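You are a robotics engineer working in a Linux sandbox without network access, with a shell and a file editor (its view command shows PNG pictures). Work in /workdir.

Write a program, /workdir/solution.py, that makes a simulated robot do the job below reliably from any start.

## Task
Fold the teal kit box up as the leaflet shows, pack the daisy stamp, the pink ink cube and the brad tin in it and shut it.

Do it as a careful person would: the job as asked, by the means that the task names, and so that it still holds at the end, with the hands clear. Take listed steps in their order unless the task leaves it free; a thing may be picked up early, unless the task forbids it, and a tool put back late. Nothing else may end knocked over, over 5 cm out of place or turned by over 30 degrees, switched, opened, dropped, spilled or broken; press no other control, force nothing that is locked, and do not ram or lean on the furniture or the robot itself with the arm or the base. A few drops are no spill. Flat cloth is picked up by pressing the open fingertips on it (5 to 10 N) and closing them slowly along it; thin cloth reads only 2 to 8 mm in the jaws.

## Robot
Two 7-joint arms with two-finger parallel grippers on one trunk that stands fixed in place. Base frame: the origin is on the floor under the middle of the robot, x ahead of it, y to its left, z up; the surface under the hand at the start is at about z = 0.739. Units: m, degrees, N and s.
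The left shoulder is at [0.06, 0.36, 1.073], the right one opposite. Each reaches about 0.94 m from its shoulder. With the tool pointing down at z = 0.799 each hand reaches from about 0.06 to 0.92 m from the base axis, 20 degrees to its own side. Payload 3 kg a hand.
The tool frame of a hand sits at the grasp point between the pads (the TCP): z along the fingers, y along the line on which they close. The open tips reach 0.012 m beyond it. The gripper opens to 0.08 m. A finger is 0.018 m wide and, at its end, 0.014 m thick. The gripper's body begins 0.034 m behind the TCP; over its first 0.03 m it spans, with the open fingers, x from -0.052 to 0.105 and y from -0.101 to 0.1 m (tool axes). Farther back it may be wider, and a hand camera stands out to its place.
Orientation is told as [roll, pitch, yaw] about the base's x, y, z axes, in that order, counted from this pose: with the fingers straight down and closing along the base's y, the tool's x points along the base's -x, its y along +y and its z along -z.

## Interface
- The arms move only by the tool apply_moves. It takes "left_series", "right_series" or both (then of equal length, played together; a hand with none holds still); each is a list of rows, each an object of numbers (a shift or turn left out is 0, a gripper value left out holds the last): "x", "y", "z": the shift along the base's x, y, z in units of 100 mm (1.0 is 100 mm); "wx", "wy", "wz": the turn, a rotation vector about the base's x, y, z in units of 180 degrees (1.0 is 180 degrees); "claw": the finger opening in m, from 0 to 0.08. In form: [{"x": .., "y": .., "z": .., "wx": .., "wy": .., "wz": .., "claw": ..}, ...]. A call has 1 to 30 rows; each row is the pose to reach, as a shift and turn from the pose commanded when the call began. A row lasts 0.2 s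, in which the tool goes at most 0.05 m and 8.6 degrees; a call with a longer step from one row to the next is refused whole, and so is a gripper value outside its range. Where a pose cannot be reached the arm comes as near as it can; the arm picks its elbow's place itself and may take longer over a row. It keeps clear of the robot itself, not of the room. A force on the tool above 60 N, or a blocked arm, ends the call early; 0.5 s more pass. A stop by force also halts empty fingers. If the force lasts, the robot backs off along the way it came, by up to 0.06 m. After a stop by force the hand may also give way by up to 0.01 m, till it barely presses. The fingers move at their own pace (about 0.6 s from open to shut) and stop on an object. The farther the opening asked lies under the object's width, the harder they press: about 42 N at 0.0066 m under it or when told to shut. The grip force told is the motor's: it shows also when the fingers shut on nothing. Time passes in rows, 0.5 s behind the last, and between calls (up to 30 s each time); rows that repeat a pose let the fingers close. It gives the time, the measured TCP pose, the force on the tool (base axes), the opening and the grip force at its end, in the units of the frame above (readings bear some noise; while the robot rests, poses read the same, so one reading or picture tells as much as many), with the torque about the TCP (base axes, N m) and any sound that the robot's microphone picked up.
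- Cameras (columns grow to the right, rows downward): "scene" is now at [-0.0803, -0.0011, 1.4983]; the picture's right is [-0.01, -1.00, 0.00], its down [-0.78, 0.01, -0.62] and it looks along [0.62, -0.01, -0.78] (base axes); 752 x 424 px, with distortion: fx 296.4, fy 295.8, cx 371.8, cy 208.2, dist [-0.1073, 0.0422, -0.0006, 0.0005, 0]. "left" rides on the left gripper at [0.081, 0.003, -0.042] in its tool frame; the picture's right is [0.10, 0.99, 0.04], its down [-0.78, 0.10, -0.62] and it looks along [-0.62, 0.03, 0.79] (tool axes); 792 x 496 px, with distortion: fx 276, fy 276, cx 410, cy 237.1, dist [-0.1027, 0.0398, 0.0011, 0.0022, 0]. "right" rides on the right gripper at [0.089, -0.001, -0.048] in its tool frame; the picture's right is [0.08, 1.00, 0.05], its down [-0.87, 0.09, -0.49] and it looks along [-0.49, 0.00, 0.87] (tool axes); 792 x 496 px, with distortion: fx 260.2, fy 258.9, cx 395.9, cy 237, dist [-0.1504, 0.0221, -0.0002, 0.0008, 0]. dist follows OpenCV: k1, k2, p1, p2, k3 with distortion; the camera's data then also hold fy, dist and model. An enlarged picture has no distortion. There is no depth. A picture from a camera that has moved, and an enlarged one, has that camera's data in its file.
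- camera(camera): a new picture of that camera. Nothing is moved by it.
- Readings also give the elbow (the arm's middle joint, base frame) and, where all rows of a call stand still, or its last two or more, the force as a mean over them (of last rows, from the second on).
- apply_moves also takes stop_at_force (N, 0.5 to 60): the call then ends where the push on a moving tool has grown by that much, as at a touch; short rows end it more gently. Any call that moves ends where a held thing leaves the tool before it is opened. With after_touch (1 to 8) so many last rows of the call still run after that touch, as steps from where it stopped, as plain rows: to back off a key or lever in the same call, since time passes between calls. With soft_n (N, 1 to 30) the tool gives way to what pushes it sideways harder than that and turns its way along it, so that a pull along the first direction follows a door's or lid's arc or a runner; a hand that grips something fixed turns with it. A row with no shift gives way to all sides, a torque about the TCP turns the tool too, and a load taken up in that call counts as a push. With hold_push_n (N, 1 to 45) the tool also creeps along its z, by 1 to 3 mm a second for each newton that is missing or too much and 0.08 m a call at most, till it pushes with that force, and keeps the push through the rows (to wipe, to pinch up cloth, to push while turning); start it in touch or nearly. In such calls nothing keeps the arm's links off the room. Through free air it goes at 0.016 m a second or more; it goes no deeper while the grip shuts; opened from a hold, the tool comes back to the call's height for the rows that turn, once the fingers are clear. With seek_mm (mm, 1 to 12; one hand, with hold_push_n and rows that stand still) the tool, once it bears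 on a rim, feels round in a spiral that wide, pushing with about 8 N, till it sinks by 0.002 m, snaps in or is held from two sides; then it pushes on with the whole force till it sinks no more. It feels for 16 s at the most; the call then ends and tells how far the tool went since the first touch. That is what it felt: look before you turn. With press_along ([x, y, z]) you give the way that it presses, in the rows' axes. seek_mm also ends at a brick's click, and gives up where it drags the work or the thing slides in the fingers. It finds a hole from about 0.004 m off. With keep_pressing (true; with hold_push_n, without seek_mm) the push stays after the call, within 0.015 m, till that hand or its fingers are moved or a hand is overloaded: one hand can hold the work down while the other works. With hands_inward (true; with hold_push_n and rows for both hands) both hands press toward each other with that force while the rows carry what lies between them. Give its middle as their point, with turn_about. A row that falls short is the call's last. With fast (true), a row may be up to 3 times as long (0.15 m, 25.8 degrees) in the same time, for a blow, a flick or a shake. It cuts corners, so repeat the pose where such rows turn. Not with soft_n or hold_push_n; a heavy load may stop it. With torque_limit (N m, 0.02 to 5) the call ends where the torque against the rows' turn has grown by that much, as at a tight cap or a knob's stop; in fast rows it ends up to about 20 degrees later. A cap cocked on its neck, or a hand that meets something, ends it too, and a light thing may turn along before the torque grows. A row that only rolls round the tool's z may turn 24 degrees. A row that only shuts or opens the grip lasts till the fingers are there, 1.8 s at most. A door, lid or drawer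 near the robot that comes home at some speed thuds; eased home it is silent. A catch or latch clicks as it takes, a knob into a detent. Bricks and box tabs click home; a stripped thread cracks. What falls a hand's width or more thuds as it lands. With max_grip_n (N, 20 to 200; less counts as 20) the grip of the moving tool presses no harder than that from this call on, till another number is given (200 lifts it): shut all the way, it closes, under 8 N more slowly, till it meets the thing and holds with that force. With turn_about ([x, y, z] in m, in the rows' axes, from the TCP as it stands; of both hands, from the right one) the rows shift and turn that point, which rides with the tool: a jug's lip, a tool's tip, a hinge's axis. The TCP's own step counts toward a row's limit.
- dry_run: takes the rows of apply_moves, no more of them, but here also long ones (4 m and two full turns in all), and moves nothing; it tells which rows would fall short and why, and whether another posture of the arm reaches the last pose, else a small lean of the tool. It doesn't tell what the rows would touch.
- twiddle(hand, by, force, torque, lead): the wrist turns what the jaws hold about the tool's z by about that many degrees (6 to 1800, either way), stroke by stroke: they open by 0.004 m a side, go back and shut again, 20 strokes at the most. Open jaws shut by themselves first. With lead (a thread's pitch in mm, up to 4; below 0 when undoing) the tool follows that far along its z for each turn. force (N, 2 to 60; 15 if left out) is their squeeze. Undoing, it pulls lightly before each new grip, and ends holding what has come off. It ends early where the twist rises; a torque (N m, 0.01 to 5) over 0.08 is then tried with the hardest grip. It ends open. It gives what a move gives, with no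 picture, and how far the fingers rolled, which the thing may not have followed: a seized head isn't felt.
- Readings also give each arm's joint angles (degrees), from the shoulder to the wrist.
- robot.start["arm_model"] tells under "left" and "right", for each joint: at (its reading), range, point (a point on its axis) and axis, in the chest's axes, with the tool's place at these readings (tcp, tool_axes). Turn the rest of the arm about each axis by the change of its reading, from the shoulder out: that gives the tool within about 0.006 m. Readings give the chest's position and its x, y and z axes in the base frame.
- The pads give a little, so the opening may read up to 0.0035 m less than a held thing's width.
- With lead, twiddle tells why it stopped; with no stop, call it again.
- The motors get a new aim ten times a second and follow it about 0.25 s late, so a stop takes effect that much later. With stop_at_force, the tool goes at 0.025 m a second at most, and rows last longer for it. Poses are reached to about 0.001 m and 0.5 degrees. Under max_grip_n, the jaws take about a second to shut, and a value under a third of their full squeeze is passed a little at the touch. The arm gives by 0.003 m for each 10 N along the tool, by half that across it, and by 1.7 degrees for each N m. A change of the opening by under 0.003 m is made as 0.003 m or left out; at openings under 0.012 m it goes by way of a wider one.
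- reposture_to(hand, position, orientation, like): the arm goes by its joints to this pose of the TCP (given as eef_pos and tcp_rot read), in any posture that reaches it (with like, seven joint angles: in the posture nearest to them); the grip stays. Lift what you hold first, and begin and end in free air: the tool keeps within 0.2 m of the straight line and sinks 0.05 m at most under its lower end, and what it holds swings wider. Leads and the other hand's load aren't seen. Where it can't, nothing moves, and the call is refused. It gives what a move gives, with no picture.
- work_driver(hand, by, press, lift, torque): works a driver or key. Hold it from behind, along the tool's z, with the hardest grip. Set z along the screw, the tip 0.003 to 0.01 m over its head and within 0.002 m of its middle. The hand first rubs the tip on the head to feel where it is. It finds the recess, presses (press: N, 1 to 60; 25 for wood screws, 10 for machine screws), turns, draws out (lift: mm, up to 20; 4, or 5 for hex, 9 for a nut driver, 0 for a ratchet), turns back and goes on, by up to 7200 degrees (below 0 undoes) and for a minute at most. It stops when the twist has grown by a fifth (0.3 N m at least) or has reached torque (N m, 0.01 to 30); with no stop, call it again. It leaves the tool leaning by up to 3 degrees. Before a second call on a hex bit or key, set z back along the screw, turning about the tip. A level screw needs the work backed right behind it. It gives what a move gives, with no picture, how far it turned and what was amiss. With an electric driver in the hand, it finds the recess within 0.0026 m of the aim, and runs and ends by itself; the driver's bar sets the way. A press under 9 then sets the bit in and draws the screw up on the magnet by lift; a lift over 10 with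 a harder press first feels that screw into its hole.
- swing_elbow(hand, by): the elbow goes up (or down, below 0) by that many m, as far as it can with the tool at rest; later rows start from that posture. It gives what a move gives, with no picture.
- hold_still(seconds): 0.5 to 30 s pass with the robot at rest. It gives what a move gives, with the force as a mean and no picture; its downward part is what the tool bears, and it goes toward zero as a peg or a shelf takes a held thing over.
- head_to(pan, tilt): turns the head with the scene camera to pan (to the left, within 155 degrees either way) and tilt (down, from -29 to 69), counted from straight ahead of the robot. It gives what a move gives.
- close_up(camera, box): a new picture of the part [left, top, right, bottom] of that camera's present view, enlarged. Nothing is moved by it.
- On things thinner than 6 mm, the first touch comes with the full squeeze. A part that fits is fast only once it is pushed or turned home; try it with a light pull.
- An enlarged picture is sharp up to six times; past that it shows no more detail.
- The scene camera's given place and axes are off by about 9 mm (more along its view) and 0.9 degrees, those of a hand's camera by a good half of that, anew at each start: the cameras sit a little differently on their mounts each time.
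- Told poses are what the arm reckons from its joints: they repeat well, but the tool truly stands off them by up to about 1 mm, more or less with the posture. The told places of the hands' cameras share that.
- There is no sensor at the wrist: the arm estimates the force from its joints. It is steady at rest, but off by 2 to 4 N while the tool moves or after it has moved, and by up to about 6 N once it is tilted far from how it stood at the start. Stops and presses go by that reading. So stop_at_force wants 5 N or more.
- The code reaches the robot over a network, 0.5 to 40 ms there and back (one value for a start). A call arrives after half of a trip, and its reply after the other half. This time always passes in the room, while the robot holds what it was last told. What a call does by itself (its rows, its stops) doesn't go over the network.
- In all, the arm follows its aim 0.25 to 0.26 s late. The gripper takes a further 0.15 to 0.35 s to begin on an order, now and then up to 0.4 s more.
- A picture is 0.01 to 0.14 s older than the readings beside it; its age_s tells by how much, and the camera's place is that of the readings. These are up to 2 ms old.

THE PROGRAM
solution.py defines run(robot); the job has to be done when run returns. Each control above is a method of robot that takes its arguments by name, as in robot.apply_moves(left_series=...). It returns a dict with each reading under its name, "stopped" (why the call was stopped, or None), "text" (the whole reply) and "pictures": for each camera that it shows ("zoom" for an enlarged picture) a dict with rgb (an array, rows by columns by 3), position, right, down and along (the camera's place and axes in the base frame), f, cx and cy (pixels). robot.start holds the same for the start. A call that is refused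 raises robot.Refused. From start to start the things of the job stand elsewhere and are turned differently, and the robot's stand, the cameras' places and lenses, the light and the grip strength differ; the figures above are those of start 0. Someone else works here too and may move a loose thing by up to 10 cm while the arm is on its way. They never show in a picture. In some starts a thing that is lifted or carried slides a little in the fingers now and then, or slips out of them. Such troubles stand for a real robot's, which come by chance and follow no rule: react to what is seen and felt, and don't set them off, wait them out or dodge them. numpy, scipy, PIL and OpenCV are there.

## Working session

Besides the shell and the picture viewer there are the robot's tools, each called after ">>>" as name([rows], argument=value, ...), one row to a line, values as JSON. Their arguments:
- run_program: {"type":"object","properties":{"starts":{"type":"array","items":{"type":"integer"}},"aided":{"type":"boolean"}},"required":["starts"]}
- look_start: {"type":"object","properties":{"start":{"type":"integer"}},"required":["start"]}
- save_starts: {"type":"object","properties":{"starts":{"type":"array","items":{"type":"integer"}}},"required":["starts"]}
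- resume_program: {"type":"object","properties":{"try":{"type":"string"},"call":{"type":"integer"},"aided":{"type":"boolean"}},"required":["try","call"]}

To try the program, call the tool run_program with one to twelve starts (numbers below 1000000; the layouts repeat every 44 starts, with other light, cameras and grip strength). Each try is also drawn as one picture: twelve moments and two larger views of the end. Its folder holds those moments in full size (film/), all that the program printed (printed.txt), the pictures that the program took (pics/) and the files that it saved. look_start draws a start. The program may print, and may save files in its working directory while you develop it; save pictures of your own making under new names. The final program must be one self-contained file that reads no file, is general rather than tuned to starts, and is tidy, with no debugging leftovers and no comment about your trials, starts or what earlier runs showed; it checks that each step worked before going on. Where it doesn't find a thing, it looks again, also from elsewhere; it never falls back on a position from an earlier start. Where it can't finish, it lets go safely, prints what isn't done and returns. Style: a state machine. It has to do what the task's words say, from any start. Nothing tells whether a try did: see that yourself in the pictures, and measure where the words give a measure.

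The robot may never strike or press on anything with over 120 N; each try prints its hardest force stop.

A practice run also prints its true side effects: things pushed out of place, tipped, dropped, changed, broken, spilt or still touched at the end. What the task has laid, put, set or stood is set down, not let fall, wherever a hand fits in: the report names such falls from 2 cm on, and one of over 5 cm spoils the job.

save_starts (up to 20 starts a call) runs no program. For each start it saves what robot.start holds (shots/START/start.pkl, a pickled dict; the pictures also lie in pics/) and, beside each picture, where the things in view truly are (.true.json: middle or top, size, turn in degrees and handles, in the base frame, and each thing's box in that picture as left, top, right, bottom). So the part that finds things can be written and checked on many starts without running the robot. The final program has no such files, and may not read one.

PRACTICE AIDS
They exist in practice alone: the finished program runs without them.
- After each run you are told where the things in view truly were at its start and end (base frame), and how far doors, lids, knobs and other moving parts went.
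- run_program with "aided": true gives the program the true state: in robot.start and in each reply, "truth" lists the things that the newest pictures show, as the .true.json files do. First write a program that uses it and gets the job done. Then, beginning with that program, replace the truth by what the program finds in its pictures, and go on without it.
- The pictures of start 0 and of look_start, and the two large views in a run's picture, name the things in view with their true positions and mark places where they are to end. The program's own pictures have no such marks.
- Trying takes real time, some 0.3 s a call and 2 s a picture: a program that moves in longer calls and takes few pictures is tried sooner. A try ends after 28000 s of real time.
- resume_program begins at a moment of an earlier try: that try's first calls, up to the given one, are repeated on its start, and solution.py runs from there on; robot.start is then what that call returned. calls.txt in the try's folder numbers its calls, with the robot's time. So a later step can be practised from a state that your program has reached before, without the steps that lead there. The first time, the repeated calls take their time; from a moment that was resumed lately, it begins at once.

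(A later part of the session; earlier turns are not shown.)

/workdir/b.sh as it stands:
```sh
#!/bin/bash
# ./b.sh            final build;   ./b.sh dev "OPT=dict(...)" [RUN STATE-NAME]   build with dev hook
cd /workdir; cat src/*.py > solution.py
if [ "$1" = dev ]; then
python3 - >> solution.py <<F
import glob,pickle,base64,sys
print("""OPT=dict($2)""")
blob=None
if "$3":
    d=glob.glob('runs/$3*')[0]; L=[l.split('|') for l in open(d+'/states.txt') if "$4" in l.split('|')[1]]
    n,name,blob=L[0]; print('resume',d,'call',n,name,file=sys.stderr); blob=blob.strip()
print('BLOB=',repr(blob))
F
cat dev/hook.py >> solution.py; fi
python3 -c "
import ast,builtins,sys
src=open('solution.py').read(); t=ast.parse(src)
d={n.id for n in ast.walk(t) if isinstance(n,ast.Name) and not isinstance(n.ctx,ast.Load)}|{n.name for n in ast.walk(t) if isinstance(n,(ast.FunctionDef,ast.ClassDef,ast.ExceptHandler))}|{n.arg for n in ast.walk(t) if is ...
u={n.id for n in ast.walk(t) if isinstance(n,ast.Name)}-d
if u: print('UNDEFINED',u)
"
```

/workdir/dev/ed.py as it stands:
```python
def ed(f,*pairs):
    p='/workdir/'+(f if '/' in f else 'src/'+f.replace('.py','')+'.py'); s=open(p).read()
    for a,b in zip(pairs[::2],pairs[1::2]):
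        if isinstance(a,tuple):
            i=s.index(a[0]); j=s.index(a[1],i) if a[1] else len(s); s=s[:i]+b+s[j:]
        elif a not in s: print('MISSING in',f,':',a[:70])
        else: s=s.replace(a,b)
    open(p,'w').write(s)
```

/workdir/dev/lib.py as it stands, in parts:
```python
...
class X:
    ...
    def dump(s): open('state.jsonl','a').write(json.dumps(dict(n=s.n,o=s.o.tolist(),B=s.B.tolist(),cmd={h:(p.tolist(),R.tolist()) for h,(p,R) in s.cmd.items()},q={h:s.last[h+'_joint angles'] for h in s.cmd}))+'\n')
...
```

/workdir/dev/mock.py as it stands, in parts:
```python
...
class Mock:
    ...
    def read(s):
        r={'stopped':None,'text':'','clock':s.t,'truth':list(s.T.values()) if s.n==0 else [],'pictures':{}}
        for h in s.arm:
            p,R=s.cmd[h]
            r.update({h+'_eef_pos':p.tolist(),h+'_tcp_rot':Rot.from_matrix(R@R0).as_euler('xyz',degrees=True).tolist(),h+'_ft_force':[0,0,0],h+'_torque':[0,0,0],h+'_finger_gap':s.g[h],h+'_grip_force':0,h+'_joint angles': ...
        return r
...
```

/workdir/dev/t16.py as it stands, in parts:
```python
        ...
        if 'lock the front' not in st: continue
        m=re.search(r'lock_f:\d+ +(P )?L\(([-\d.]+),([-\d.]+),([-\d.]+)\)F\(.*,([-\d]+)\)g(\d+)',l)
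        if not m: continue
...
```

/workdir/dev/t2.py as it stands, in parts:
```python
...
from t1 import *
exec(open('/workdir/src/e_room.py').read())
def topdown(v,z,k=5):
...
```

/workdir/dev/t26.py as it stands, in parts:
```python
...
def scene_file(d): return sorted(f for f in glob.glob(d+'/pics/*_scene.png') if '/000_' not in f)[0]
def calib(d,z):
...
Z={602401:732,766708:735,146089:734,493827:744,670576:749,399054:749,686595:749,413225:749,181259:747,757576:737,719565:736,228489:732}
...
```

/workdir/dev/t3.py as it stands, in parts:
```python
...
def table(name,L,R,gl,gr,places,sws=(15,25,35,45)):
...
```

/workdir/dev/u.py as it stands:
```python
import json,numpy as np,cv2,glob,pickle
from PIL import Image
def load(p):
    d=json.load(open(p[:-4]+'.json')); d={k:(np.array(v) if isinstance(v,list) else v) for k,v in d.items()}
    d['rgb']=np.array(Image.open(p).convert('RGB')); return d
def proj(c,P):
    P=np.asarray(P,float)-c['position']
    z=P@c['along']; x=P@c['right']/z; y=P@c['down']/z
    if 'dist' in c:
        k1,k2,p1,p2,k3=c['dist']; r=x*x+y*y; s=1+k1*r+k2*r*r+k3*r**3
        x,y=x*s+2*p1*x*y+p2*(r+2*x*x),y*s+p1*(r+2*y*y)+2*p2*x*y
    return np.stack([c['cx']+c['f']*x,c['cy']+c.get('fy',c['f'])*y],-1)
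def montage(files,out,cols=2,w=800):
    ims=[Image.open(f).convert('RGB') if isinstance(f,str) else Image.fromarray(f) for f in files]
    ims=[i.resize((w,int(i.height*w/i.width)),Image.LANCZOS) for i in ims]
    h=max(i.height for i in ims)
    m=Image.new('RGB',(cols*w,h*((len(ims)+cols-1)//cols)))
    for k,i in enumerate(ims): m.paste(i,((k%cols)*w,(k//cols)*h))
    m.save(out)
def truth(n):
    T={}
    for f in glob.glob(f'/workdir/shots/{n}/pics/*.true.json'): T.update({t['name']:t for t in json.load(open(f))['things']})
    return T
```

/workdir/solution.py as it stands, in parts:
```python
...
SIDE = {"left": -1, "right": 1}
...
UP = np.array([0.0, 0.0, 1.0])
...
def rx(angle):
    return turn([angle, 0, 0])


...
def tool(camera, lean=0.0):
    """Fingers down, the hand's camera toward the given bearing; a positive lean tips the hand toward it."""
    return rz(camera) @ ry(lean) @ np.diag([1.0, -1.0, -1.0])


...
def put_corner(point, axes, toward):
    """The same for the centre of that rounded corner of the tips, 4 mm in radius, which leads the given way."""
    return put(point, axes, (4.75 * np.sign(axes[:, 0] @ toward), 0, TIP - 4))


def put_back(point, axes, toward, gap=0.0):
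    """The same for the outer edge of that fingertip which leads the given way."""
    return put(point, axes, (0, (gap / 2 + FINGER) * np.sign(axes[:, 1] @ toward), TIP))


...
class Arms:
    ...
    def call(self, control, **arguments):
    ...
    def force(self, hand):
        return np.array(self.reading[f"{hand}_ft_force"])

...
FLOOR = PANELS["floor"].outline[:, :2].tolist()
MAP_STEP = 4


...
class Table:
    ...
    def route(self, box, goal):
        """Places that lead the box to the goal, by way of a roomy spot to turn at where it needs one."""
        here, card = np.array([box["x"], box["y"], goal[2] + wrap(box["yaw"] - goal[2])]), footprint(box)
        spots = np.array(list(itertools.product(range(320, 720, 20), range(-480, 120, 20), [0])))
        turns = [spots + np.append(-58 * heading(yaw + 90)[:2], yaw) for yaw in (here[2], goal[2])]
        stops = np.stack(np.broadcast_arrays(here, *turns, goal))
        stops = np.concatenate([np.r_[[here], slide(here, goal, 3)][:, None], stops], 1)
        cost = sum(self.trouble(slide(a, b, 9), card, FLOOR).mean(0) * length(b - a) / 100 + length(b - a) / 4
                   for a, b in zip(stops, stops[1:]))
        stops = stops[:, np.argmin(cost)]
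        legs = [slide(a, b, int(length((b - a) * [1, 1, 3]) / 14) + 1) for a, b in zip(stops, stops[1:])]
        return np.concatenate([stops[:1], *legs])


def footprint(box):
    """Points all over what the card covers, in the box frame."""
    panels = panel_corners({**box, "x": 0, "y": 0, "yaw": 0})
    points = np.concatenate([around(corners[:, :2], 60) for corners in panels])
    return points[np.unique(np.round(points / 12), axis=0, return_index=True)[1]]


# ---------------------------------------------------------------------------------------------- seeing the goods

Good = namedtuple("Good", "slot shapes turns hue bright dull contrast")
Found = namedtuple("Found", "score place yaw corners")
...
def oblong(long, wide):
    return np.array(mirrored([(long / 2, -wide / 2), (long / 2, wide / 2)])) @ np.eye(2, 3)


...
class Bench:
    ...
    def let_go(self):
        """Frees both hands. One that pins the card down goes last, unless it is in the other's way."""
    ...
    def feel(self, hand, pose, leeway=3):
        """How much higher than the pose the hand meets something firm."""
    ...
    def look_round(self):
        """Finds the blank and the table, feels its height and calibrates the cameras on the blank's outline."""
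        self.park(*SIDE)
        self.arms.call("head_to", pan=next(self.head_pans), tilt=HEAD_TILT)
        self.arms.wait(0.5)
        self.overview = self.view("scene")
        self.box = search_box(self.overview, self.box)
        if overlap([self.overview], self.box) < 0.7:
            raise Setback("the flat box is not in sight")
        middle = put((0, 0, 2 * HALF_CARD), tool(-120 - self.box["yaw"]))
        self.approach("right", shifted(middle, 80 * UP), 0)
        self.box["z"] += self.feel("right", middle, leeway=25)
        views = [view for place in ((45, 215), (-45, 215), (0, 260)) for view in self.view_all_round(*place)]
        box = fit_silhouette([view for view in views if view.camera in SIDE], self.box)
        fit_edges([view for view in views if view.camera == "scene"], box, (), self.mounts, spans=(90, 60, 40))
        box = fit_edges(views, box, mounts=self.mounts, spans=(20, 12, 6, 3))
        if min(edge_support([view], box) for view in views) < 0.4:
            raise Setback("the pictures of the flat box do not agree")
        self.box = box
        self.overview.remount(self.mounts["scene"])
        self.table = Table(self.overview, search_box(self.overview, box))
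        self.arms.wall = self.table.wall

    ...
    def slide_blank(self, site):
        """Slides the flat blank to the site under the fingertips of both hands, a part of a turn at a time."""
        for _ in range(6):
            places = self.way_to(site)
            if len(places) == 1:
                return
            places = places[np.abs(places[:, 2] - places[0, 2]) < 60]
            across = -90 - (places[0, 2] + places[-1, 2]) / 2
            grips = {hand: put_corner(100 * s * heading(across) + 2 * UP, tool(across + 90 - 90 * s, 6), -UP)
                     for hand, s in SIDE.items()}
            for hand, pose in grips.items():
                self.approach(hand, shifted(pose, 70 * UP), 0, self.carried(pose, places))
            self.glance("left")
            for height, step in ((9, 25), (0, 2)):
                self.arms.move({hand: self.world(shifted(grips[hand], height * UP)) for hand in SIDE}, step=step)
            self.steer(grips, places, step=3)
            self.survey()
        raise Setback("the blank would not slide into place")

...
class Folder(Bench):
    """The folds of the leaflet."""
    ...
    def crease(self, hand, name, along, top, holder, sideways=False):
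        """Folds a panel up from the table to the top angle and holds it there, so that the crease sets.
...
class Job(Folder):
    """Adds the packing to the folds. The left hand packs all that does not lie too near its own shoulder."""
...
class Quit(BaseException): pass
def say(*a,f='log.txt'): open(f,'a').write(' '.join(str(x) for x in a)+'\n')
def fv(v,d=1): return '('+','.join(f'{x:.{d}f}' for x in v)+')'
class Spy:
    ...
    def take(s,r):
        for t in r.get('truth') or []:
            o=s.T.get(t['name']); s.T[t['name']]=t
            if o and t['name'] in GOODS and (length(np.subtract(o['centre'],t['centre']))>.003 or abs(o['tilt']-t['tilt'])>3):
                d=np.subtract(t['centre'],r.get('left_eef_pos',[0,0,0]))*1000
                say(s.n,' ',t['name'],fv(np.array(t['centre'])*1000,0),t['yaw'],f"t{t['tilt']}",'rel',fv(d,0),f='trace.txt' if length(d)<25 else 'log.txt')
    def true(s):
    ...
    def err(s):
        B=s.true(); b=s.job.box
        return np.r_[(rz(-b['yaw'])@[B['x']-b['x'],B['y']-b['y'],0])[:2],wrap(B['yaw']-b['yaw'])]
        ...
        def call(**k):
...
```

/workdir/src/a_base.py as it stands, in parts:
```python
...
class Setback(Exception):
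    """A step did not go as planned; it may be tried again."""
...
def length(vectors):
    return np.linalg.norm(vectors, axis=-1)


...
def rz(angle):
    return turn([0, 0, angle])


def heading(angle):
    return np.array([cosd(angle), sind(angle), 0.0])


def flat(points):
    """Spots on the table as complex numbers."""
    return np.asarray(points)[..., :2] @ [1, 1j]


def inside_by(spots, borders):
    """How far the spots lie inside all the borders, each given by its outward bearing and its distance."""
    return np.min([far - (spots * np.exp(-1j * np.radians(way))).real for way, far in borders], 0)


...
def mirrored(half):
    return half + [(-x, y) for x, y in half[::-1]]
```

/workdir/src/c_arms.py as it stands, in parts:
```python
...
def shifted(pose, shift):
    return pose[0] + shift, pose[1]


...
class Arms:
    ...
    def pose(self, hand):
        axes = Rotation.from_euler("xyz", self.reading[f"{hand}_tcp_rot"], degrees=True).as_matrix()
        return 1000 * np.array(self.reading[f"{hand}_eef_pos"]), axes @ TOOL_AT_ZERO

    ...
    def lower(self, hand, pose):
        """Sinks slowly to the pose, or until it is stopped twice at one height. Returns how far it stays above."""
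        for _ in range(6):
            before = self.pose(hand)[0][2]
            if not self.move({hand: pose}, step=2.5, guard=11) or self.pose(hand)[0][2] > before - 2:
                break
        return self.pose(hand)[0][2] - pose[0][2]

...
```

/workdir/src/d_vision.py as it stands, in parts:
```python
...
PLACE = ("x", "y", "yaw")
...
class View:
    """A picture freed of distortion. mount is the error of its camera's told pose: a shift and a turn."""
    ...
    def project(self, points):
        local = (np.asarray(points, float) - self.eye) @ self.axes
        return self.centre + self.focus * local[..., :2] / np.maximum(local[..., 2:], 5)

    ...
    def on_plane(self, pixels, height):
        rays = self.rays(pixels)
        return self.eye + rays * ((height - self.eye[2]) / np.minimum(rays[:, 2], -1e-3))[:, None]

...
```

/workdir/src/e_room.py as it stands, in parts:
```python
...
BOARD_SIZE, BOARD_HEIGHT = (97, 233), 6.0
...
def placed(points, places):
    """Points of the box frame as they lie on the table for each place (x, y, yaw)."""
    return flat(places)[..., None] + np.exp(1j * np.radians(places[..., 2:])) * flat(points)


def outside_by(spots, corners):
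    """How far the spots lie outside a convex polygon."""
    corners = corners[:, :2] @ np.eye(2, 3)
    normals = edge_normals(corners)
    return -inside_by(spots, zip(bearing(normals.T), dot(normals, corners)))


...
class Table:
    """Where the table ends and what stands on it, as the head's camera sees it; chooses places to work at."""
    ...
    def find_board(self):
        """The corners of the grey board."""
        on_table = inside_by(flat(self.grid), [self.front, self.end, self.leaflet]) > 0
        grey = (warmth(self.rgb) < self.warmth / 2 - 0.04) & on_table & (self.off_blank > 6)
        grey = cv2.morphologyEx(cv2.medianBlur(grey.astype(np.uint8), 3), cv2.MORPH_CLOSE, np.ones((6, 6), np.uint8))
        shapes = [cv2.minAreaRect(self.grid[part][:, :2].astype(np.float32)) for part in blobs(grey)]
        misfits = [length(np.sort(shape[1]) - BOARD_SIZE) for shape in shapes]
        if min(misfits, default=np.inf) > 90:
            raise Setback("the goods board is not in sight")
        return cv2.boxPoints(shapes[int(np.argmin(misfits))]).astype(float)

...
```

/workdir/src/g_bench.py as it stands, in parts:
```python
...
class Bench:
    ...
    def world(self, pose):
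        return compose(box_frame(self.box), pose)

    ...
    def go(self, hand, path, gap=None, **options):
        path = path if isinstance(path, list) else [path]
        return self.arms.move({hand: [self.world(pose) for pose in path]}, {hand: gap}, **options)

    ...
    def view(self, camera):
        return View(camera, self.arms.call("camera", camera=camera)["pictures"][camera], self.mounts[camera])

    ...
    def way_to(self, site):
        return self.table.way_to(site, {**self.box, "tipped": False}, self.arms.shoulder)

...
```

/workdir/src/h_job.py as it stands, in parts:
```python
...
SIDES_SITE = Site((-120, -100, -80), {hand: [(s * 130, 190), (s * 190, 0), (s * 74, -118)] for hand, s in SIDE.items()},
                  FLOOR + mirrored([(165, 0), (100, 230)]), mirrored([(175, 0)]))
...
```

```bash
cd /workdir
cat dev/mock2.py; cat mk40.sh ms.sh; python3 -c "
import pickle
for f in ('rooms','rooms40'):
    R=pickle.load(open('/workdir/dev/'+f+'.pkl','rb')); print(sorted(R))"
```

```text
"""ideal-perception dry run of the real program: python3 dev/mock2.py [plan] N..."""
import sys; sys.path.insert(0,'/workdir/dev')
import mock as M, numpy as np, pickle, glob, traceback
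from u import truth
G={}; exec(compile(''.join(open(f).read() for f in sorted(glob.glob('/workdir/src/*.py'))),'solution','exec'),G)
ROOMS=pickle.load(open('/workdir/dev/rooms.pkl','rb')); PLAN='plan' in sys.argv
def ik(s,q,p,R,n=10):
    q=q.copy(); mid=s.rng.mean(1); half=(s.rng[:,1]-s.rng[:,0])/2
    for i in range(n):
        p1,R1,P,A=s.fk(q); e=np.r_[p-p1,.3*M.Rot.from_matrix(R@R1.T).as_rotvec()]
        if np.linalg.norm(e)<2e-4: break
        J=np.r_[np.cross(A,p1-P).T,.3*A.T]; Ji=J.T@np.linalg.inv(J@J.T+1e-4*np.eye(6))
        stuck=(np.abs(q-mid)>half-.01)&((Ji@e)*(q-mid)>0); J=J*~stuck; Ji=J.T@np.linalg.inv(J@J.T+1e-4*np.eye(6))
        d=Ji@e+(np.eye(7)-Ji@J)@(-.1*((q-mid)/half)**31)*(i<2); q=np.clip(q+d*min(1,.4/np.abs(d).max()),s.rng[:,0],s.rng[:,1])
    return q,np.linalg.norm(e)*1000
M.Arm.ik=ik
class Mock(M.Mock):
    def play(s,rows):
        s.n+=1; W=s.worst; where='>'.join(f'{f.name[:9]}:{f.lineno}' for f in traceback.extract_stack() if f.filename=='solution' and (f.name in vars(G['Job']) or f.name in vars(G['Folder']) or f.name in vars(G['Bench'])) and f.name!='go')
        def note(k,v,t): W[k]=min(W.get(k,(1e9,'')),(round(float(v)),t+' '+where))
        for i,row in enumerate(rows):
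            for h,(p,R,g) in row.items():
                s.cmd[h]=(p,R); s.g[h]=s.g[h] if g is None else max(g,.007)
                if PLAN: continue
                s.q[h],e=s.arm[h].ik(s.q[h],p,R); note('err',-e,h)
                m=np.degrees(np.minimum(s.q[h]-s.arm[h].rng[:,0],s.arm[h].rng[:,1]-s.q[h])); note('joint',m.min(),f'{h[0]}J{m.argmin()+1}')
            if PLAN or (len(rows)-1-i)%5: continue
            sh={h:M.shape(s.arm[h],s.q[h],s.g[h]) for h in s.arm}
            if np.linalg.norm(sh['left'][1]-sh['right'][1])<380: note('clear',*M.clear(sh['left'],sh['right'],False)); note('link',*M.clear(sh['left'],sh['right'],True))
            for h in sh:
                for n,pts,r in sh[h][0]:
                    if n not in('f1','f2'): note('low',pts[:,2].min()-r-s.z,h[0]+n)
                    note('elbw' if n in('elb','up','fore') else 'wall',G['inside_by'](pts[:,:2]@[1,1j],[s.room['end']]).min()-r+45,h[0]+n)
                    lo=pts[pts[:,2]-r<s.z+250]
                    if len(lo): note('leaf',(G['inside_by'](lo[:,:2]@[1,1j],[s.room['leaflet']])+.25*(lo[:,2]-s.z)).min()-r,h[0]+n)
        s.t+=.2*len(rows)+.5
        if 'v' in sys.argv and not PLAN: print(where[-28:],*[h[0]+str(np.round(1000*s.cmd[h][0]).astype(int))+str(np.degrees(s.q[h]).astype(int)) for h in rows[0]])
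        return s.read()
    def apply_moves(s,**k):
        r=M.Mock.apply_moves(s,**k)
        if 'hold_push_n' in k:
            for h in s.arm:
                if h+'_series' in k: r[h+'_ft_force']=[0,0,k['hold_push_n']]; r[h+'_eef_pos'][2]-=.003; s.cmd[h]=(s.cmd[h][0]-[0,0,.003+.00033*k['hold_push_n']],s.cmd[h][1]); r['text']='heard: click, click'
        return r
    def reposture_to(s,hand,position,orientation,like):
        R=M.Rot.from_euler('xyz',orientation,degrees=True).as_matrix()@M.R0; s.q[hand]=np.radians(like); s.t+=2
        return s.play([{hand:(np.array(position),R,None)}])
ONLY=[a[1:] for a in sys.argv if a[0]=='=']
LIM=dict(err=-1,joint=8,clear=10,link=24,low=10,wall=25,elbw=60,leaf=10)
for n in [int(a) for a in sys.argv[1:] if a.isdigit()]:
    m=Mock(n); m.room=ROOMS[n]; job=G['Job'](m); job.box=dict(m.room['box']); T=job.table=G['Table'].__new__(G['Table']); vars(T).update(m.room); T.things=[T.board]; T.wall=(T.end[0],T.end[1]+30); job.arms.wall=T.wall
    job.glance=lambda h:None; job.feel=lambda h,p:job.go(h,p)*0; job.close_up=job.view=lambda *a:None; job.survey=lambda *a:job.view_all_round()
    def catch(*a,f=job.catch_edge):
        try: f(*a)
        except G['Setback']: pass
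        return 0
    job.catch_edge=catch; out=[]; way=T.way_to
    def way_to(site,box,sh):
        P=way(site,box,sh); p=P[-1] if len(P) else np.array([box[k] for k in('x','y','yaw')]); pl=G['placed']; fp=G['footprint'](box)
        t=f"({p[0]:.0f},{p[1]:.0f},{p[2]:.0f})"; r=max(np.abs(pl(w,p)-sh[h][:2]@[1,1j]).max() for h,w in site.wrists.items())
        c=T.clearance(pl(np.r_[fp,site.sweep],p)).min(); su=G['inside_by'](pl(site.support,p),[T.front,T.end]).min(); pc=T.clearance(pl(fp,P[2:])).min() if len(P)>2 else 99
        t+=f'r{r:.0f}'*int(r>735)+f'c{c:.0f}'*int(c<18)+f's{su:.0f}'*int(su<10)+f'p{pc:.0f}'*int(pc<8)
        if not out or out[-1].split(')')[0]!=t.split(')')[0]: out.append(t)
        return P
    T.way_to=way_to; bad=[]; m.worst={}; job.survey()
    for name,st in G['steps_of'](job).items():
        if 'find' in name or 'pack' in name: continue
        m.worst={}; PLAN='plan' in sys.argv or bool(ONLY) and not any(o in name for o in ONLY)
        try: st.action(); job.survey()
        except G['Setback'] as e: bad.append(f'   {name} SETBACK {e}')
        bad+=[f'   {name}: {k} {v[0]} {v[1]}' for k,v in m.worst.items() if v[0]<LIM[k]]
    if bad or not ONLY: print(n,*out,'' if PLAN else f'calls {m.n} t {m.t:.0f}'); [print(b) for b in bad]
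#!/bin/bash
export OMP_NUM_THREADS=1; cd /workdir
python3 dev/mock2.py "$@" $(seq 0 19) > /tmp/a.txt & python3 dev/mock2.py "$@" $(seq 20 39) > /tmp/b.txt; wait; cat /tmp/a.txt /tmp/b.txt > /tmp/m.txt
#!/bin/bash
# compact print of /tmp/m.txt
sed 's/raise the //; s/turn the //; s/fold the //; s/ the / /; s/left /L/; s/right /R/; s/ in:/:/; s/ [a-z]*:/&/' /tmp/m.txt | awk '/^[0-9]/{printf "\n%s",$1; next}{n=split($NF,a,">"); t=(n>1?a[2]:a[1]); $NF=t; printf " |%s",$0}'; echo
[0, 1, 2, 3, 4, 5, 6, 7, 8, 9, 10, 11, 12, 13, 14, 15, 16, 17, 18, 19, 20, 21, 22, 23, 24, 25, 26, 27, 28, 29, 30, 31, 32, 33, 34, 35, 36, 37, 38, 39, 40, 41, 42, 43]
[0, 1, 2, 3, 4, 5, 6, 7, 8, 9, 10, 11, 12, 13, 14, 15, 16, 17, 18, 19, 20, 21, 22, 23, 24, 25, 26, 27, 28, 29, 30, 31, 32, 33, 34, 35, 36, 37, 38, 39]
```

```bash
cd /workdir && cat > dev/t27.py <<'E'
from t26 import *
src=open('/workdir/src/e_room.py').read()
for k in (6,7):
  exec(src.replace('np.ones((6, 6)',f'np.ones(({k}, {k})'))
  for d in sorted(glob.glob('/workdir/runs/066*')):
    n=int(d.split('start')[1]); v,box=calib(d,Z[n]-1.5); T=Table(v,box); t=truth(n%44)['kit goods board']
    C=oblong(*np.array(t['size'][:2])*1000)@rz(t['yaw']).T+1000*np.array(t['centre'])
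    print(k,n,t['size'],'min',(T.board.min(0)-C.min(0)[:2]).round(),'max',(T.board.max(0)-C.max(0)[:2]).round(),'true corners outside est by',outside_by(flat(C),T.board).max().round())
E
cd dev && python3 t27.py
```

```text
Traceback (most recent call last):
  File "/workdir/dev/t27.py", line 7, in <module>
    C=oblong(*np.array(t['size'][:2])*1000)@rz(t['yaw']).T+1000*np.array(t['centre'])
      ^^^^^^
NameError: name 'oblong' is not defined
```

```bash
cd /workdir/dev && sed -i "2i exec(open('/workdir/src/f_goods.py').read())" t27.py && python3 t27.py
```

```text
6 146089 [0.093, 0.235, 0.006] min [5. 2.] max [10.  3.] true corners outside est by 6.0
6 181259 [0.096, 0.223, 0.006] min [8. 1.] max [13.  6.] true corners outside est by 7.0
6 228489 [0.095, 0.236, 0.006] min [9. 6.] max [6. 5.] true corners outside est by 9.0
6 399054 [0.098, 0.227, 0.006] min [7. 8.] max [6. 5.] true corners outside est by 9.0
6 413225 [0.094, 0.229, 0.006] min [8. 4.] max [4. 1.] true corners outside est by 8.0
6 493827 [0.099, 0.227, 0.006] min [8. 6.] max [8. 6.] true corners outside est by 11.0
6 602401 [0.095, 0.236, 0.006] min [9. 6.] max [9. 5.] true corners outside est by 9.0Traceback (most recent call last):
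  File "/workdir/dev/t27.py", line 7, in <module>
    n=int(d.split('start')[1]); v,box=calib(d,Z[n]-1.5); T=Table(v,box); t=truth(n%44)['kit goods board']
                                                                           ~~~~~~~~~~~^^^^^^^^^^^^^^^^^^^
KeyError: 'kit goods board'
```

```bash
cd /workdir && cat > /tmp/e.py <<'E'
from ed import ed
ed('e_room','np.ones((6, 6), np.uint8)','np.ones((7, 7), np.uint8)',
"""        return cv2.boxPoints(shapes[int(np.argmin(misfits))]).astype(float)
""","""        corners = np.c_[cv2.boxPoints(shapes[int(np.argmin(misfits))]), np.full(4, self.centre[2])]
        return self.view.on_plane(self.view.project(corners), self.centre[2] + BOARD_HEIGHT)[:, :2]
""")
E
cd dev && PYTHONPATH=. python3 /tmp/e.py && cat > t27.py <<'E'
# board detection error on runs (any with pics) against truth
from t26 import *
exec(open('/workdir/src/f_goods.py').read())
import base64
E=[]
for d in sorted(glob.glob('/workdir/runs/06[0156]_*')):
    n=int(d.split('start')[1])
    if '066' in d.split('/')[-1][:3]: v,box=calib(d,Z[n]-1.5)
    else:
        if not os.path.exists(d+'/states.txt'): continue
        S=pickle.loads(base64.b64decode(open(d+'/states.txt').readline().split('|')[2])); v=View('scene',load(scene_file(d)),S['mounts']['scene']); box=S['box']
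    try: T=Table(v,box)
    except Setback as e: print(n,e); continue
    t=truth(n%44).get('kit goods board')
    if not t: print(n,'size',np.sort(length(T.board[1:3]-T.board[:2])).round(),end='; '); continue
    C=oblong(*np.array(t['size'][:2])*1000)@rz(t['yaw']).T+1000*np.array(t['centre'])
    E.append(np.r_[T.board.mean(0)-C.mean(0)[:2],outside_by(flat(C),T.board).max()])
E=np.array(E); print('\n',len(E),E.mean(0).round(1),E.min(0).round(),E.max(0).round(),np.sort(E[:,2]).round()[-8:])
E
python3 t27.py
```

```text
335512 size [ 99. 233.]; 483840 size [ 89. 224.]; 467173 size [ 93. 227.]; 807011 size [ 96. 219.]; 251076 size [102. 239.]; 670576 size [ 91. 226.]; 686595 size [ 94. 230.]; 
 40 [0.6 0.4 2.6] [-2. -3.  0.] [6. 8. 6.] [4. 4. 4. 4. 4. 5. 5. 6.]
```

```bash
cd /workdir && python3 - <<'E'
import pickle,sys
sys.path.insert(0,'/workdir/dev')
from t1 import *
exec(open('/workdir/src/f_goods.py').read())
R=pickle.load(open('/workdir/dev/rooms.pkl','rb')); pickle.dump(R,open('/workdir/dev/rooms_old.pkl','wb'))
for n,r in R.items():
    t=truth(n).get('kit goods board'); b=truth(n)['teal kit box']
    r['board']=(oblong(*np.array(t['size'][:2])*1000)@rz(t['yaw']).T+1000*np.array(t['centre']))[:,:2] if t else r['board']-[8,5]+1000*np.array(b['centre'][:2])-[r['box']['x'],r['box']['y']]
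pickle.dump(R,open('/workdir/dev/rooms.pkl','wb'))
E
sed -i 's/seq 0 19/seq 0 21/; s/seq 20 39/seq 22 43/' mk40.sh; time ./mk40.sh plan; grep -E "[rcsp]-?[0-9]" /tmp/m.txt
```

```text
11 (475,-120,-105)r750 (475,-120,-175) (490,-120,-135) (385,-60,-105) (505,-60,-185) 
18 (475,-120,-90)p5 (490,-180,-175) (490,-180,-135) (370,-105,-100) (475,-105,-180) 
19 (445,-90,-110)c18 (460,-135,-180) (460,-135,-135) (370,-75,-105) (475,-75,-180) 
21 (445,-180,-80)c16 (490,-210,-180) (445,-210,-140) (355,-105,-110) (475,-135,-180) 
22 (445,-270,-80) (520,-270,-165)r749 (460,-270,-140) (370,-180,-105) (490,-180,-180) 
30 (513,-226,-78)r742 (505,-225,-150) (370,-120,-110) (475,-120,-180) 
32 (535,-180,-80)r743 (550,-150,-170) (565,-120,-145) (445,-180,-85)r756s4 (565,-90,-180) 
33 (445,-180,-90)c18 (490,-240,-150) (355,-120,-115) (475,-150,-180) 
42 (460,-90,-95)p6 (490,-105,-180) (490,-105,-135) (370,-75,-105) (475,-75,-180) 
real	2m48.147s
user	5m10.419s
sys	0m17.135s
```

```bash
cd /workdir && cat > /tmp/e.py <<'E'
from ed import ed
ed('h_job','mirrored([(175, 0)]))','mirrored([(172, -14), (172, 14)]))')
E
cd dev && PYTHONPATH=. python3 /tmp/e.py && cat > t28.py <<'E'
import sys; sys.path.insert(0,'/workdir/dev')
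import glob,pickle
exec(''.join(open(f).read() for f in sorted(glob.glob('/workdir/src/*.py'))))
R=pickle.load(open('/workdir/dev/rooms.pkl','rb')); sh={'left':np.array([60,360,1073.]),'right':np.array([60,-360,1073.])}
EARS=mirrored([(111,-96),(111,96)]); rng=np.random.default_rng(1); out=[]
for n,r in R.items():
    T=Table.__new__(Table); vars(T).update(r); T.things=[T.board]; T.wall=(T.end[0],T.end[1]+30); box=dict(r['box'])
    for k in range(5):
        P=T.way_to(SIDES_SITE,box,sh)
        if len(P)==1: break
        P=P[np.abs(P[:,2]-P[0,2])<60]; out.append((n,P,T)); box.update(zip(PLACE,P[-1]-[0,0,rng.uniform(0,.25)*(P[-1,2]-P[0,2])]))
pickle.dump([(n,P) for n,P,T in out],open('/tmp/parts.pkl','wb'))
E
python3 t28.py; cat > t29.py <<'E'
import glob,pickle
exec(''.join(open(f).read() for f in sorted(glob.glob('/workdir/src/*.py'))))
R=pickle.load(open('/workdir/dev/rooms.pkl','rb')); sh=np.array([60+360j,60-360j])
EARS=mirrored([(111,-96),(111,96)])
for tag,C in (('ears',EARS),('+ends',mirrored([(70,-160),(111,-96),(111,96),(70,135)])),('+corners',EARS+mirrored([(74,-55),(74,58)])),('+wings',mirrored([(70,-160),(111,-96),(111,96),(102,200)]))):
  E=[]
  for n,P in pickle.load(open('/tmp/parts.pkl','rb')):
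    r=R[n]
    def terms(pair):
        S=placed(pair,P); far=np.abs(S-sh)
        return np.array([far.min()-340,740-far.max(),inside_by(S,[r['front'],r['end']]).min()-20,(S[:,0]-S[:,1]).imag.min()-160,inside_by(S,[r['leaflet']]).min()-100])
    best=max(itertools.permutations(C,2),key=lambda p:terms(p).min()); a=-90-(P[0,2]+P[-1,2])/2
    E.append((round(terms(best).min()),n,int(terms(best).argmin()),round(terms([100*s*heading(a)[:2] for s in(-1,1)]).min())))
  E.sort(); print(tag,len(E),E[:16],'old worst',sorted(e[3] for e in E)[:8])
E
python3 t29.py
```

```text
ears 81 [(-82, 21, 1, -3), (-57, 36, 1, -27), (-51, 22, 1, 6), (-47, 9, 0, 9), (-47, 33, 0, 10), (-41, 21, 0, -44), (-37, 23, 0, -27), (-37, 39, 0, 14), (-35, 37, 0, -10), (-32, 20, 1, 15), (-32, 32, 2, 3), (-30, 28, 3, 16), (-24, 13, 0, 15), (-24, 36, 2, -2), (-23, 23, 0, 9), (-21, 15, 0, -3)] old worst [-44, -29, -29, -28, -27, -27, -26, -26]
+ends 81 [(-41, 21, 0, -44), (-32, 32, 2, 3), (-24, 36, 2, -2), (-16, 10, 1, -26), (-16, 21, 3, -3), (-9, 39, 0, 14), (-7, 9, 0, 9), (-6, 0, 3, 17), (-3, 33, 0, 10), (-1, 22, 0, -29), (5, 18, 2, 4), (7, 10, 1, 36), (11, 37, 0, -10), (14, 1, 1, 13), (15, 36, 1, -27), (17, 28, 0, -28)] old worst [-44, -29, -29, -28, -27, -27, -26, -26]
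+corners 81 [(-65, 21, 3, -3), (-57, 36, 1, -27), (-51, 22, 1, 6), (-37, 23, 3, -27), (-32, 20, 1, 15), (-29, 28, 3, 16), (-23, 21, 0, -44), (-16, 10, 1, -26), (-15, 16, 3, 15), (-9, 8, 3, 15), (-9, 15, 3, 17), (-9, 33, 0, 10), (-7, 9, 3, 15), (-5, 9, 0, 9), (-5, 27, 3, 15), (-4, 0, 3, 17)] old worst [-44, -29, -29, -28, -27, -27, -26, -26]
+wings 81 [(-32, 32, 2, 3), (-24, 36, 2, -2), (-18, 39, 3, 14), (-17, 9, 3, 9), (-16, 10, 1, -26), (-14, 21, 3, -44), (-8, 21, 4, -3), (-7, 33, 3, 10), (-7, 37, 0, -10), (-6, 0, 3, 17), (3, 13, 0, 15), (5, 18, 2, 4), (7, 10, 1, 36), (13, 22, 4, -29), (14, 1, 1, 13), (15, 36, 1, -27)] old worst [-44, -29, -29, -28, -27, -27, -26, -26]
```

```bash
cd /workdir && cat > /tmp/e.py <<'E'
from ed import ed
ed('e_room','MAP_STEP = 4\n','CORNER_SPOTS = mirrored([(70, -160), (111, -96), (111, 96), (68, 136), (102, 200)])\nMAP_STEP = 4\n',
'''        return np.concatenate([stops[:1], *legs])
''','''        return np.concatenate([stops[:1], *legs])

    def finger_spots(self, places, shoulders):
        """For each hand a spot near a corner of a panel that stays in reach and on the table along the places."""
        def ease(pair):
            spots = placed(pair, places)
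            far, between_hands = np.abs(spots - flat([shoulders[hand] for hand in SIDE])), spots @ [1, -1]
            return min(far.min() - 340, 740 - far.max(), 2 * inside_by(spots, [self.front, self.end]).min() - 50,
                       inside_by(spots, [self.leaflet]).min() - 110, inside_by(spots, [self.wall]).min() - 170,
                       (between_hands.imag - np.abs(between_hands.real) / 4).min() - 145)

        return dict(zip(SIDE, max(itertools.permutations(CORNER_SPOTS, 2), key=ease)))
''')
ed('g_bench','''"""Slides the flat blank to the site under the fingertips of both hands, a part of a turn at a time."""''',
'''"""Slides the flat blank to the site, a part of a turn at a time.

        Each hand is canted so that only one fingertip bears on the card, which keeps it from chattering.
        """''',
'''            grips = {hand: put_corner(100 * s * heading(across) + 2 * UP, tool(across + 90 - 90 * s, 6), -UP)
                     for hand, s in SIDE.items()}
''','''            grips = {hand: put_back((*spot, -2), tool(across + 90 - 90 * SIDE[hand]) @ rx(8 * SIDE[hand]), -UP)
                     for hand, spot in self.table.finger_spots(places, self.arms.shoulder).items()}
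''')
E
cd dev && PYTHONPATH=. python3 /tmp/e.py && cd .. && python3 - <<'E'
import glob
exec(''.join(open(f).read() for f in sorted(glob.glob('/workdir/src/*.py'))))
for h,s in SIDE.items(): print(h,(rz(-90)@tool(90-90*s)@rx(8*s))[:,2].round(2), (rz(-90)@rx(-8)@tool(90-90*s))[:,2].round(2))
E
grep -n "feel" src/*.py; python3 - <<'E'
import glob,re,pickle,base64
# felt table heights: last 'feel' rows are not labelled; use calls before 'hold' in crease
import numpy as np
H=[]
for f in glob.glob('/workdir/runs/06[05]_*/trace.txt'):
    src=open(f.replace('trace.txt','solution.py')).read().split('\n'); L={str(i+1) for i,l in enumerate(src) if 'self.feel(' in l and 'leeway' not in l}
    T=[l for l in open(f) if l[0].isdigit() and ':' in l.split()[1]]
    for a,b in zip(T,T[1:]):
        if a.split()[1].split(':')[1] in L and a.split()[1]!=b.split()[1]:
            H.append((float(re.search(r',([-\d.]+)\)F',a).group(1))-12,a.split()[2][0]))
for h in 'LR': x=np.sort([v for v,k in H if k==h]); print(h,len(x),x[:5].round(1),np.median(x).round(1),x[-8:].round(1))
E
```

```text
left [ 0.14  0.   -0.99] [-0.14 -0.   -0.99]
right [ 0.14  0.   -0.99] [-0.14 -0.   -0.99]
src/g_bench.py:100:    def feel(self, hand, pose, leeway=3):
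src/g_bench.py:176:        """Finds the blank and the table, feels its height and calibrates the cameras on the blank's outline."""
src/g_bench.py:186:        self.box["z"] += self.feel("right", middle, leeway=25)
src/h_job.py:100:        hinge = hinge + UP * self.feel(hand, back(width + 8, 0))
src/h_job.py:157:        ground = self.feel("left", front_finger((0, -186, 0)))
L 87 [-0.8 -0.6 -0.6 -0.6 -0.4] 0.1 [0.6 0.6 0.6 0.6 0.6 0.7 0.7 0.8]
R 75 [-0.3 -0.3 -0.2 -0.2 -0.2] 0.1 [0.3 0.4 0.4 0.4 0.5 0.5 0.5 0.6]
```

```bash
cd /workdir && cat > /tmp/e.py <<'E'
from ed import ed
ed('g_bench','@ rx(8 * SIDE[hand])','@ rx(-8)',
'''    def hold(self, hand, spot, axes, gap, force=28):''','''    def feel_table(self, hand, pose):
        """The same for the bare table beside the card. What is met there instead is kept clear of from then on."""
        self.go(hand, shifted(pose, 32 * UP), step=25)
        if self.arms.lower(hand, self.world(shifted(pose, 2 * UP))) > 2.5:
            self.table.things.append(self.arms.pose(hand)[0] + oblong(44, 44))
            raise Setback("something lies beside the card")
        return self.feel(hand, pose)

    def hold(self, hand, spot, axes, gap, force=28):''')
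ed('h_job','self.feel(hand, back','self.feel_table(hand, back','self.feel("left", front','self.feel_table("left", front')
E
cd dev && PYTHONPATH=. python3 /tmp/e.py && cd .. && ./b.sh && time ./mk40.sh "=left side"; cut -c1-200 /tmp/m.txt | grep -B1 "   " | grep -v "^--" | cut -c1-130
```

```text
17 (460,-45,-95) (460,-45,-175) (460,-45,-135) (385,-30,-110) (475,-30,-180) 
   raise the left side: joint 5 lJ3 raise_sid:1290>crease:1280
real	2m52.530s
user	5m19.689s
sys	0m17.476s
```

```bash
cd /workdir && for f in runs/06[015]_*/trace.txt runs/05[6-9]_*/trace.txt; do grep -H -B2 "passed its limit" $f | sed 's/  */ /g; s/runs.//; s/.trace.txt//; s/: the force on the tool passed its limit//; s/ (the readings.*//' | cut -c1-200; done
```

```text
060_start137298-#109 glance err(-0.5,0.6,-0.3)
060_start137298-110 catch_:1203 R(156.3,0.0,16.4)F(1,-1,2)g0 | box(0,1,0) 
060_start137298:111 catch_:1204 R(147.1,-0.1,12.8)F(0,-0,1)g0 | box(-3,1,0) stopped in row 14 (left hand) at 60 N
060_start335512-77 catch_:1203 L(-156.4,-0.9,15.9)F(-1,-1,-0)g0 | 
060_start335512-78 catch_:1204 L(-147.6,0.6,12.6)F(-15,-2,4)g0 | 
060_start335512:79 crease:1249 L(-146.3,1.0,12.2)F(-0,-1,0)g0 | box(3,1,0) stopped in row 4 (right hand) at 60 N
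060_start964370-112 slide_:1096 L(-96.2,5.7,19.3)F(-1,2,2)g0 R(95.3,-6.2,19.5)F(2,-1,-0)g0 | 
060_start964370-113 slide_:1096 L(-96.2,6.2,16.1)F(-3,1,14)g0 R(96.0,-5.8,15.6)F(3,-2,18)g0 | 
060_start964370:114 slide_:1097 L(-98.1,-33.3,16.3)F(-0,0,1)g0 R(92.6,-11.4,16.3)F(4,-1,2)g10 | box(-4,-16,6) stopped in row 21 (right hand) at 64 N
061_start522530-76 catch_:1203 L(-157.0,-0.6,16.6)F(0,-2,2)g0 | 
061_start522530-77 catch_:1204 L(-147.5,0.3,13.1)F(-15,-4,7)g0 | 
061_start522530:78 crease:1249 L(-146.0,0.5,13.3)F(-0,-2,0)g0 | stopped in row 3 (right hand) at 60 N
065_start602401-#82 glance err(-0.8,-0.5,0.1)
065_start602401-83 catch_:1203 L(-156.7,-0.3,16.2)F(-1,-1,1)g0 | 
065_start602401:84 catch_:1204 L(-147.8,0.3,12.7)F(1,-1,-1)g0 | box(1,0,0) stopped in row 14 (right hand) at 60 N
065_start643246-#98 glance err(-0.2,-0.2,0.2)
065_start643246-99 catch_:1203 L(-156.2,-0.5,16.7)F(1,0,1)g0 | 
065_start643246:100 catch_:1204 L(-147.6,0.1,12.9)F(1,-0,0)g0 | box(1,1,0) stopped in row 14 (right hand) at 60 N
065_start799185-96 catch_:1203 L(-156.9,-0.7,15.9)F(-1,-3,2)g0 | 
065_start799185-97 catch_:1204 L(-148.0,0.3,12.7)F(-17,-4,7)g0 | 
065_start799185:98 crease:1249 L(-147.3,0.2,12.1)F(-1,-2,1)g0 | box(3,0,0) stopped in row 3 (right hand) at 60 N
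056_start610801-58 slide_:1089 L(-80.9,-52.4,15.8)F(-1,-5,12)g0 R(81.3,52.2,15.8)F(1,1,19)g0 | 
056_start610801-59 slide_:1090 L(-57.3,26.3,16.0)F(-7,-0,14)g0 R(86.0,156.0,15.6)F(5,-6,19)g0 | 
056_start610801:60 slide_:1090 L(24.3,14.5,16.3)F(0,0,0)g0 R(64.7,203.2,15.8)F(0,-0,4)g0 | stopped in row 26 (right hand) at 60 N
056_start687347-129 crease:1237 R(21.5,0.2,93.7)F(0,1,-0)g60 | 
056_start687347-130 crease:1237 R(21.2,0.4,18.8)F(1,1,1)g60 | 
056_start687347:131 crease:1237 P R(22.1,0.3,16.5)F(1,1,0)g60 | stopped in row 2 (right hand) at 60 N
059_start377630-74 slide_:1096 L(-84.8,-44.1,19.6)F(1,0,2)g0 R(85.1,44.3,19.5)F(0,1,1)g0 | 
059_start377630-75 slide_:1096 L(-85.2,-43.9,16.0)F(1,-2,12)g0 R(85.0,44.2,15.5)F(2,1,19)g0 | 
059_start377630:76 slide_:1097 L(-45.1,-75.2,16.5)F(-0,3,1)g0 R(76.0,73.6,16.0)F(2,0,0)g0 | box(14,1,21) stopped in row 26 (right hand) at 60 N
```

```bash
cd /workdir && cat > dev/x_hold.py <<'E'

class Again(Exception): pass
_catch=Folder.catch_edge
def catch(self,hand,beside):
    for k in range(3):
        self.k=k
        _catch(self,hand,beside)
        self.go(hand,[beside(-8.5,h) for h in (1.7,3.1,5.2)])
        self.go(hand,[beside(-7,1),beside(7,4)])
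    raise Again()
Folder.catch_edge=catch
def probe(self,hand):
    self.slide_blank(SIDES_SITE)
    for rep in range(2):
      for hand,s in SIDE.items():
        for tag,holder in (('two',((-25*s,0,3),tool(90+90*s,10),60)),('one',((-25*s,0,4),tool(90+90*s,10)@rx(-6),0))):
            try: self.crease(hand,f"{hand} side",0,138,holder)
            except Again: why='ok'
            except Setback as e: why=str(e)[:80]
            f=[fv(self.arms.force(h),0) for h in SIDE]
            self.let_go(); self.arms.call('camera',camera='scene'); say('PROBE',hand,tag,self.k,fv(spy.err()),*f,why); B=spy.true(); self.box.update({k:B[k] for k in PLACE})
    raise Quit()
Job.raise_side=probe
E
./b.sh dev "cheat=0" && cat dev/x_hold.py >> solution.py
```

```text
(no output)
```

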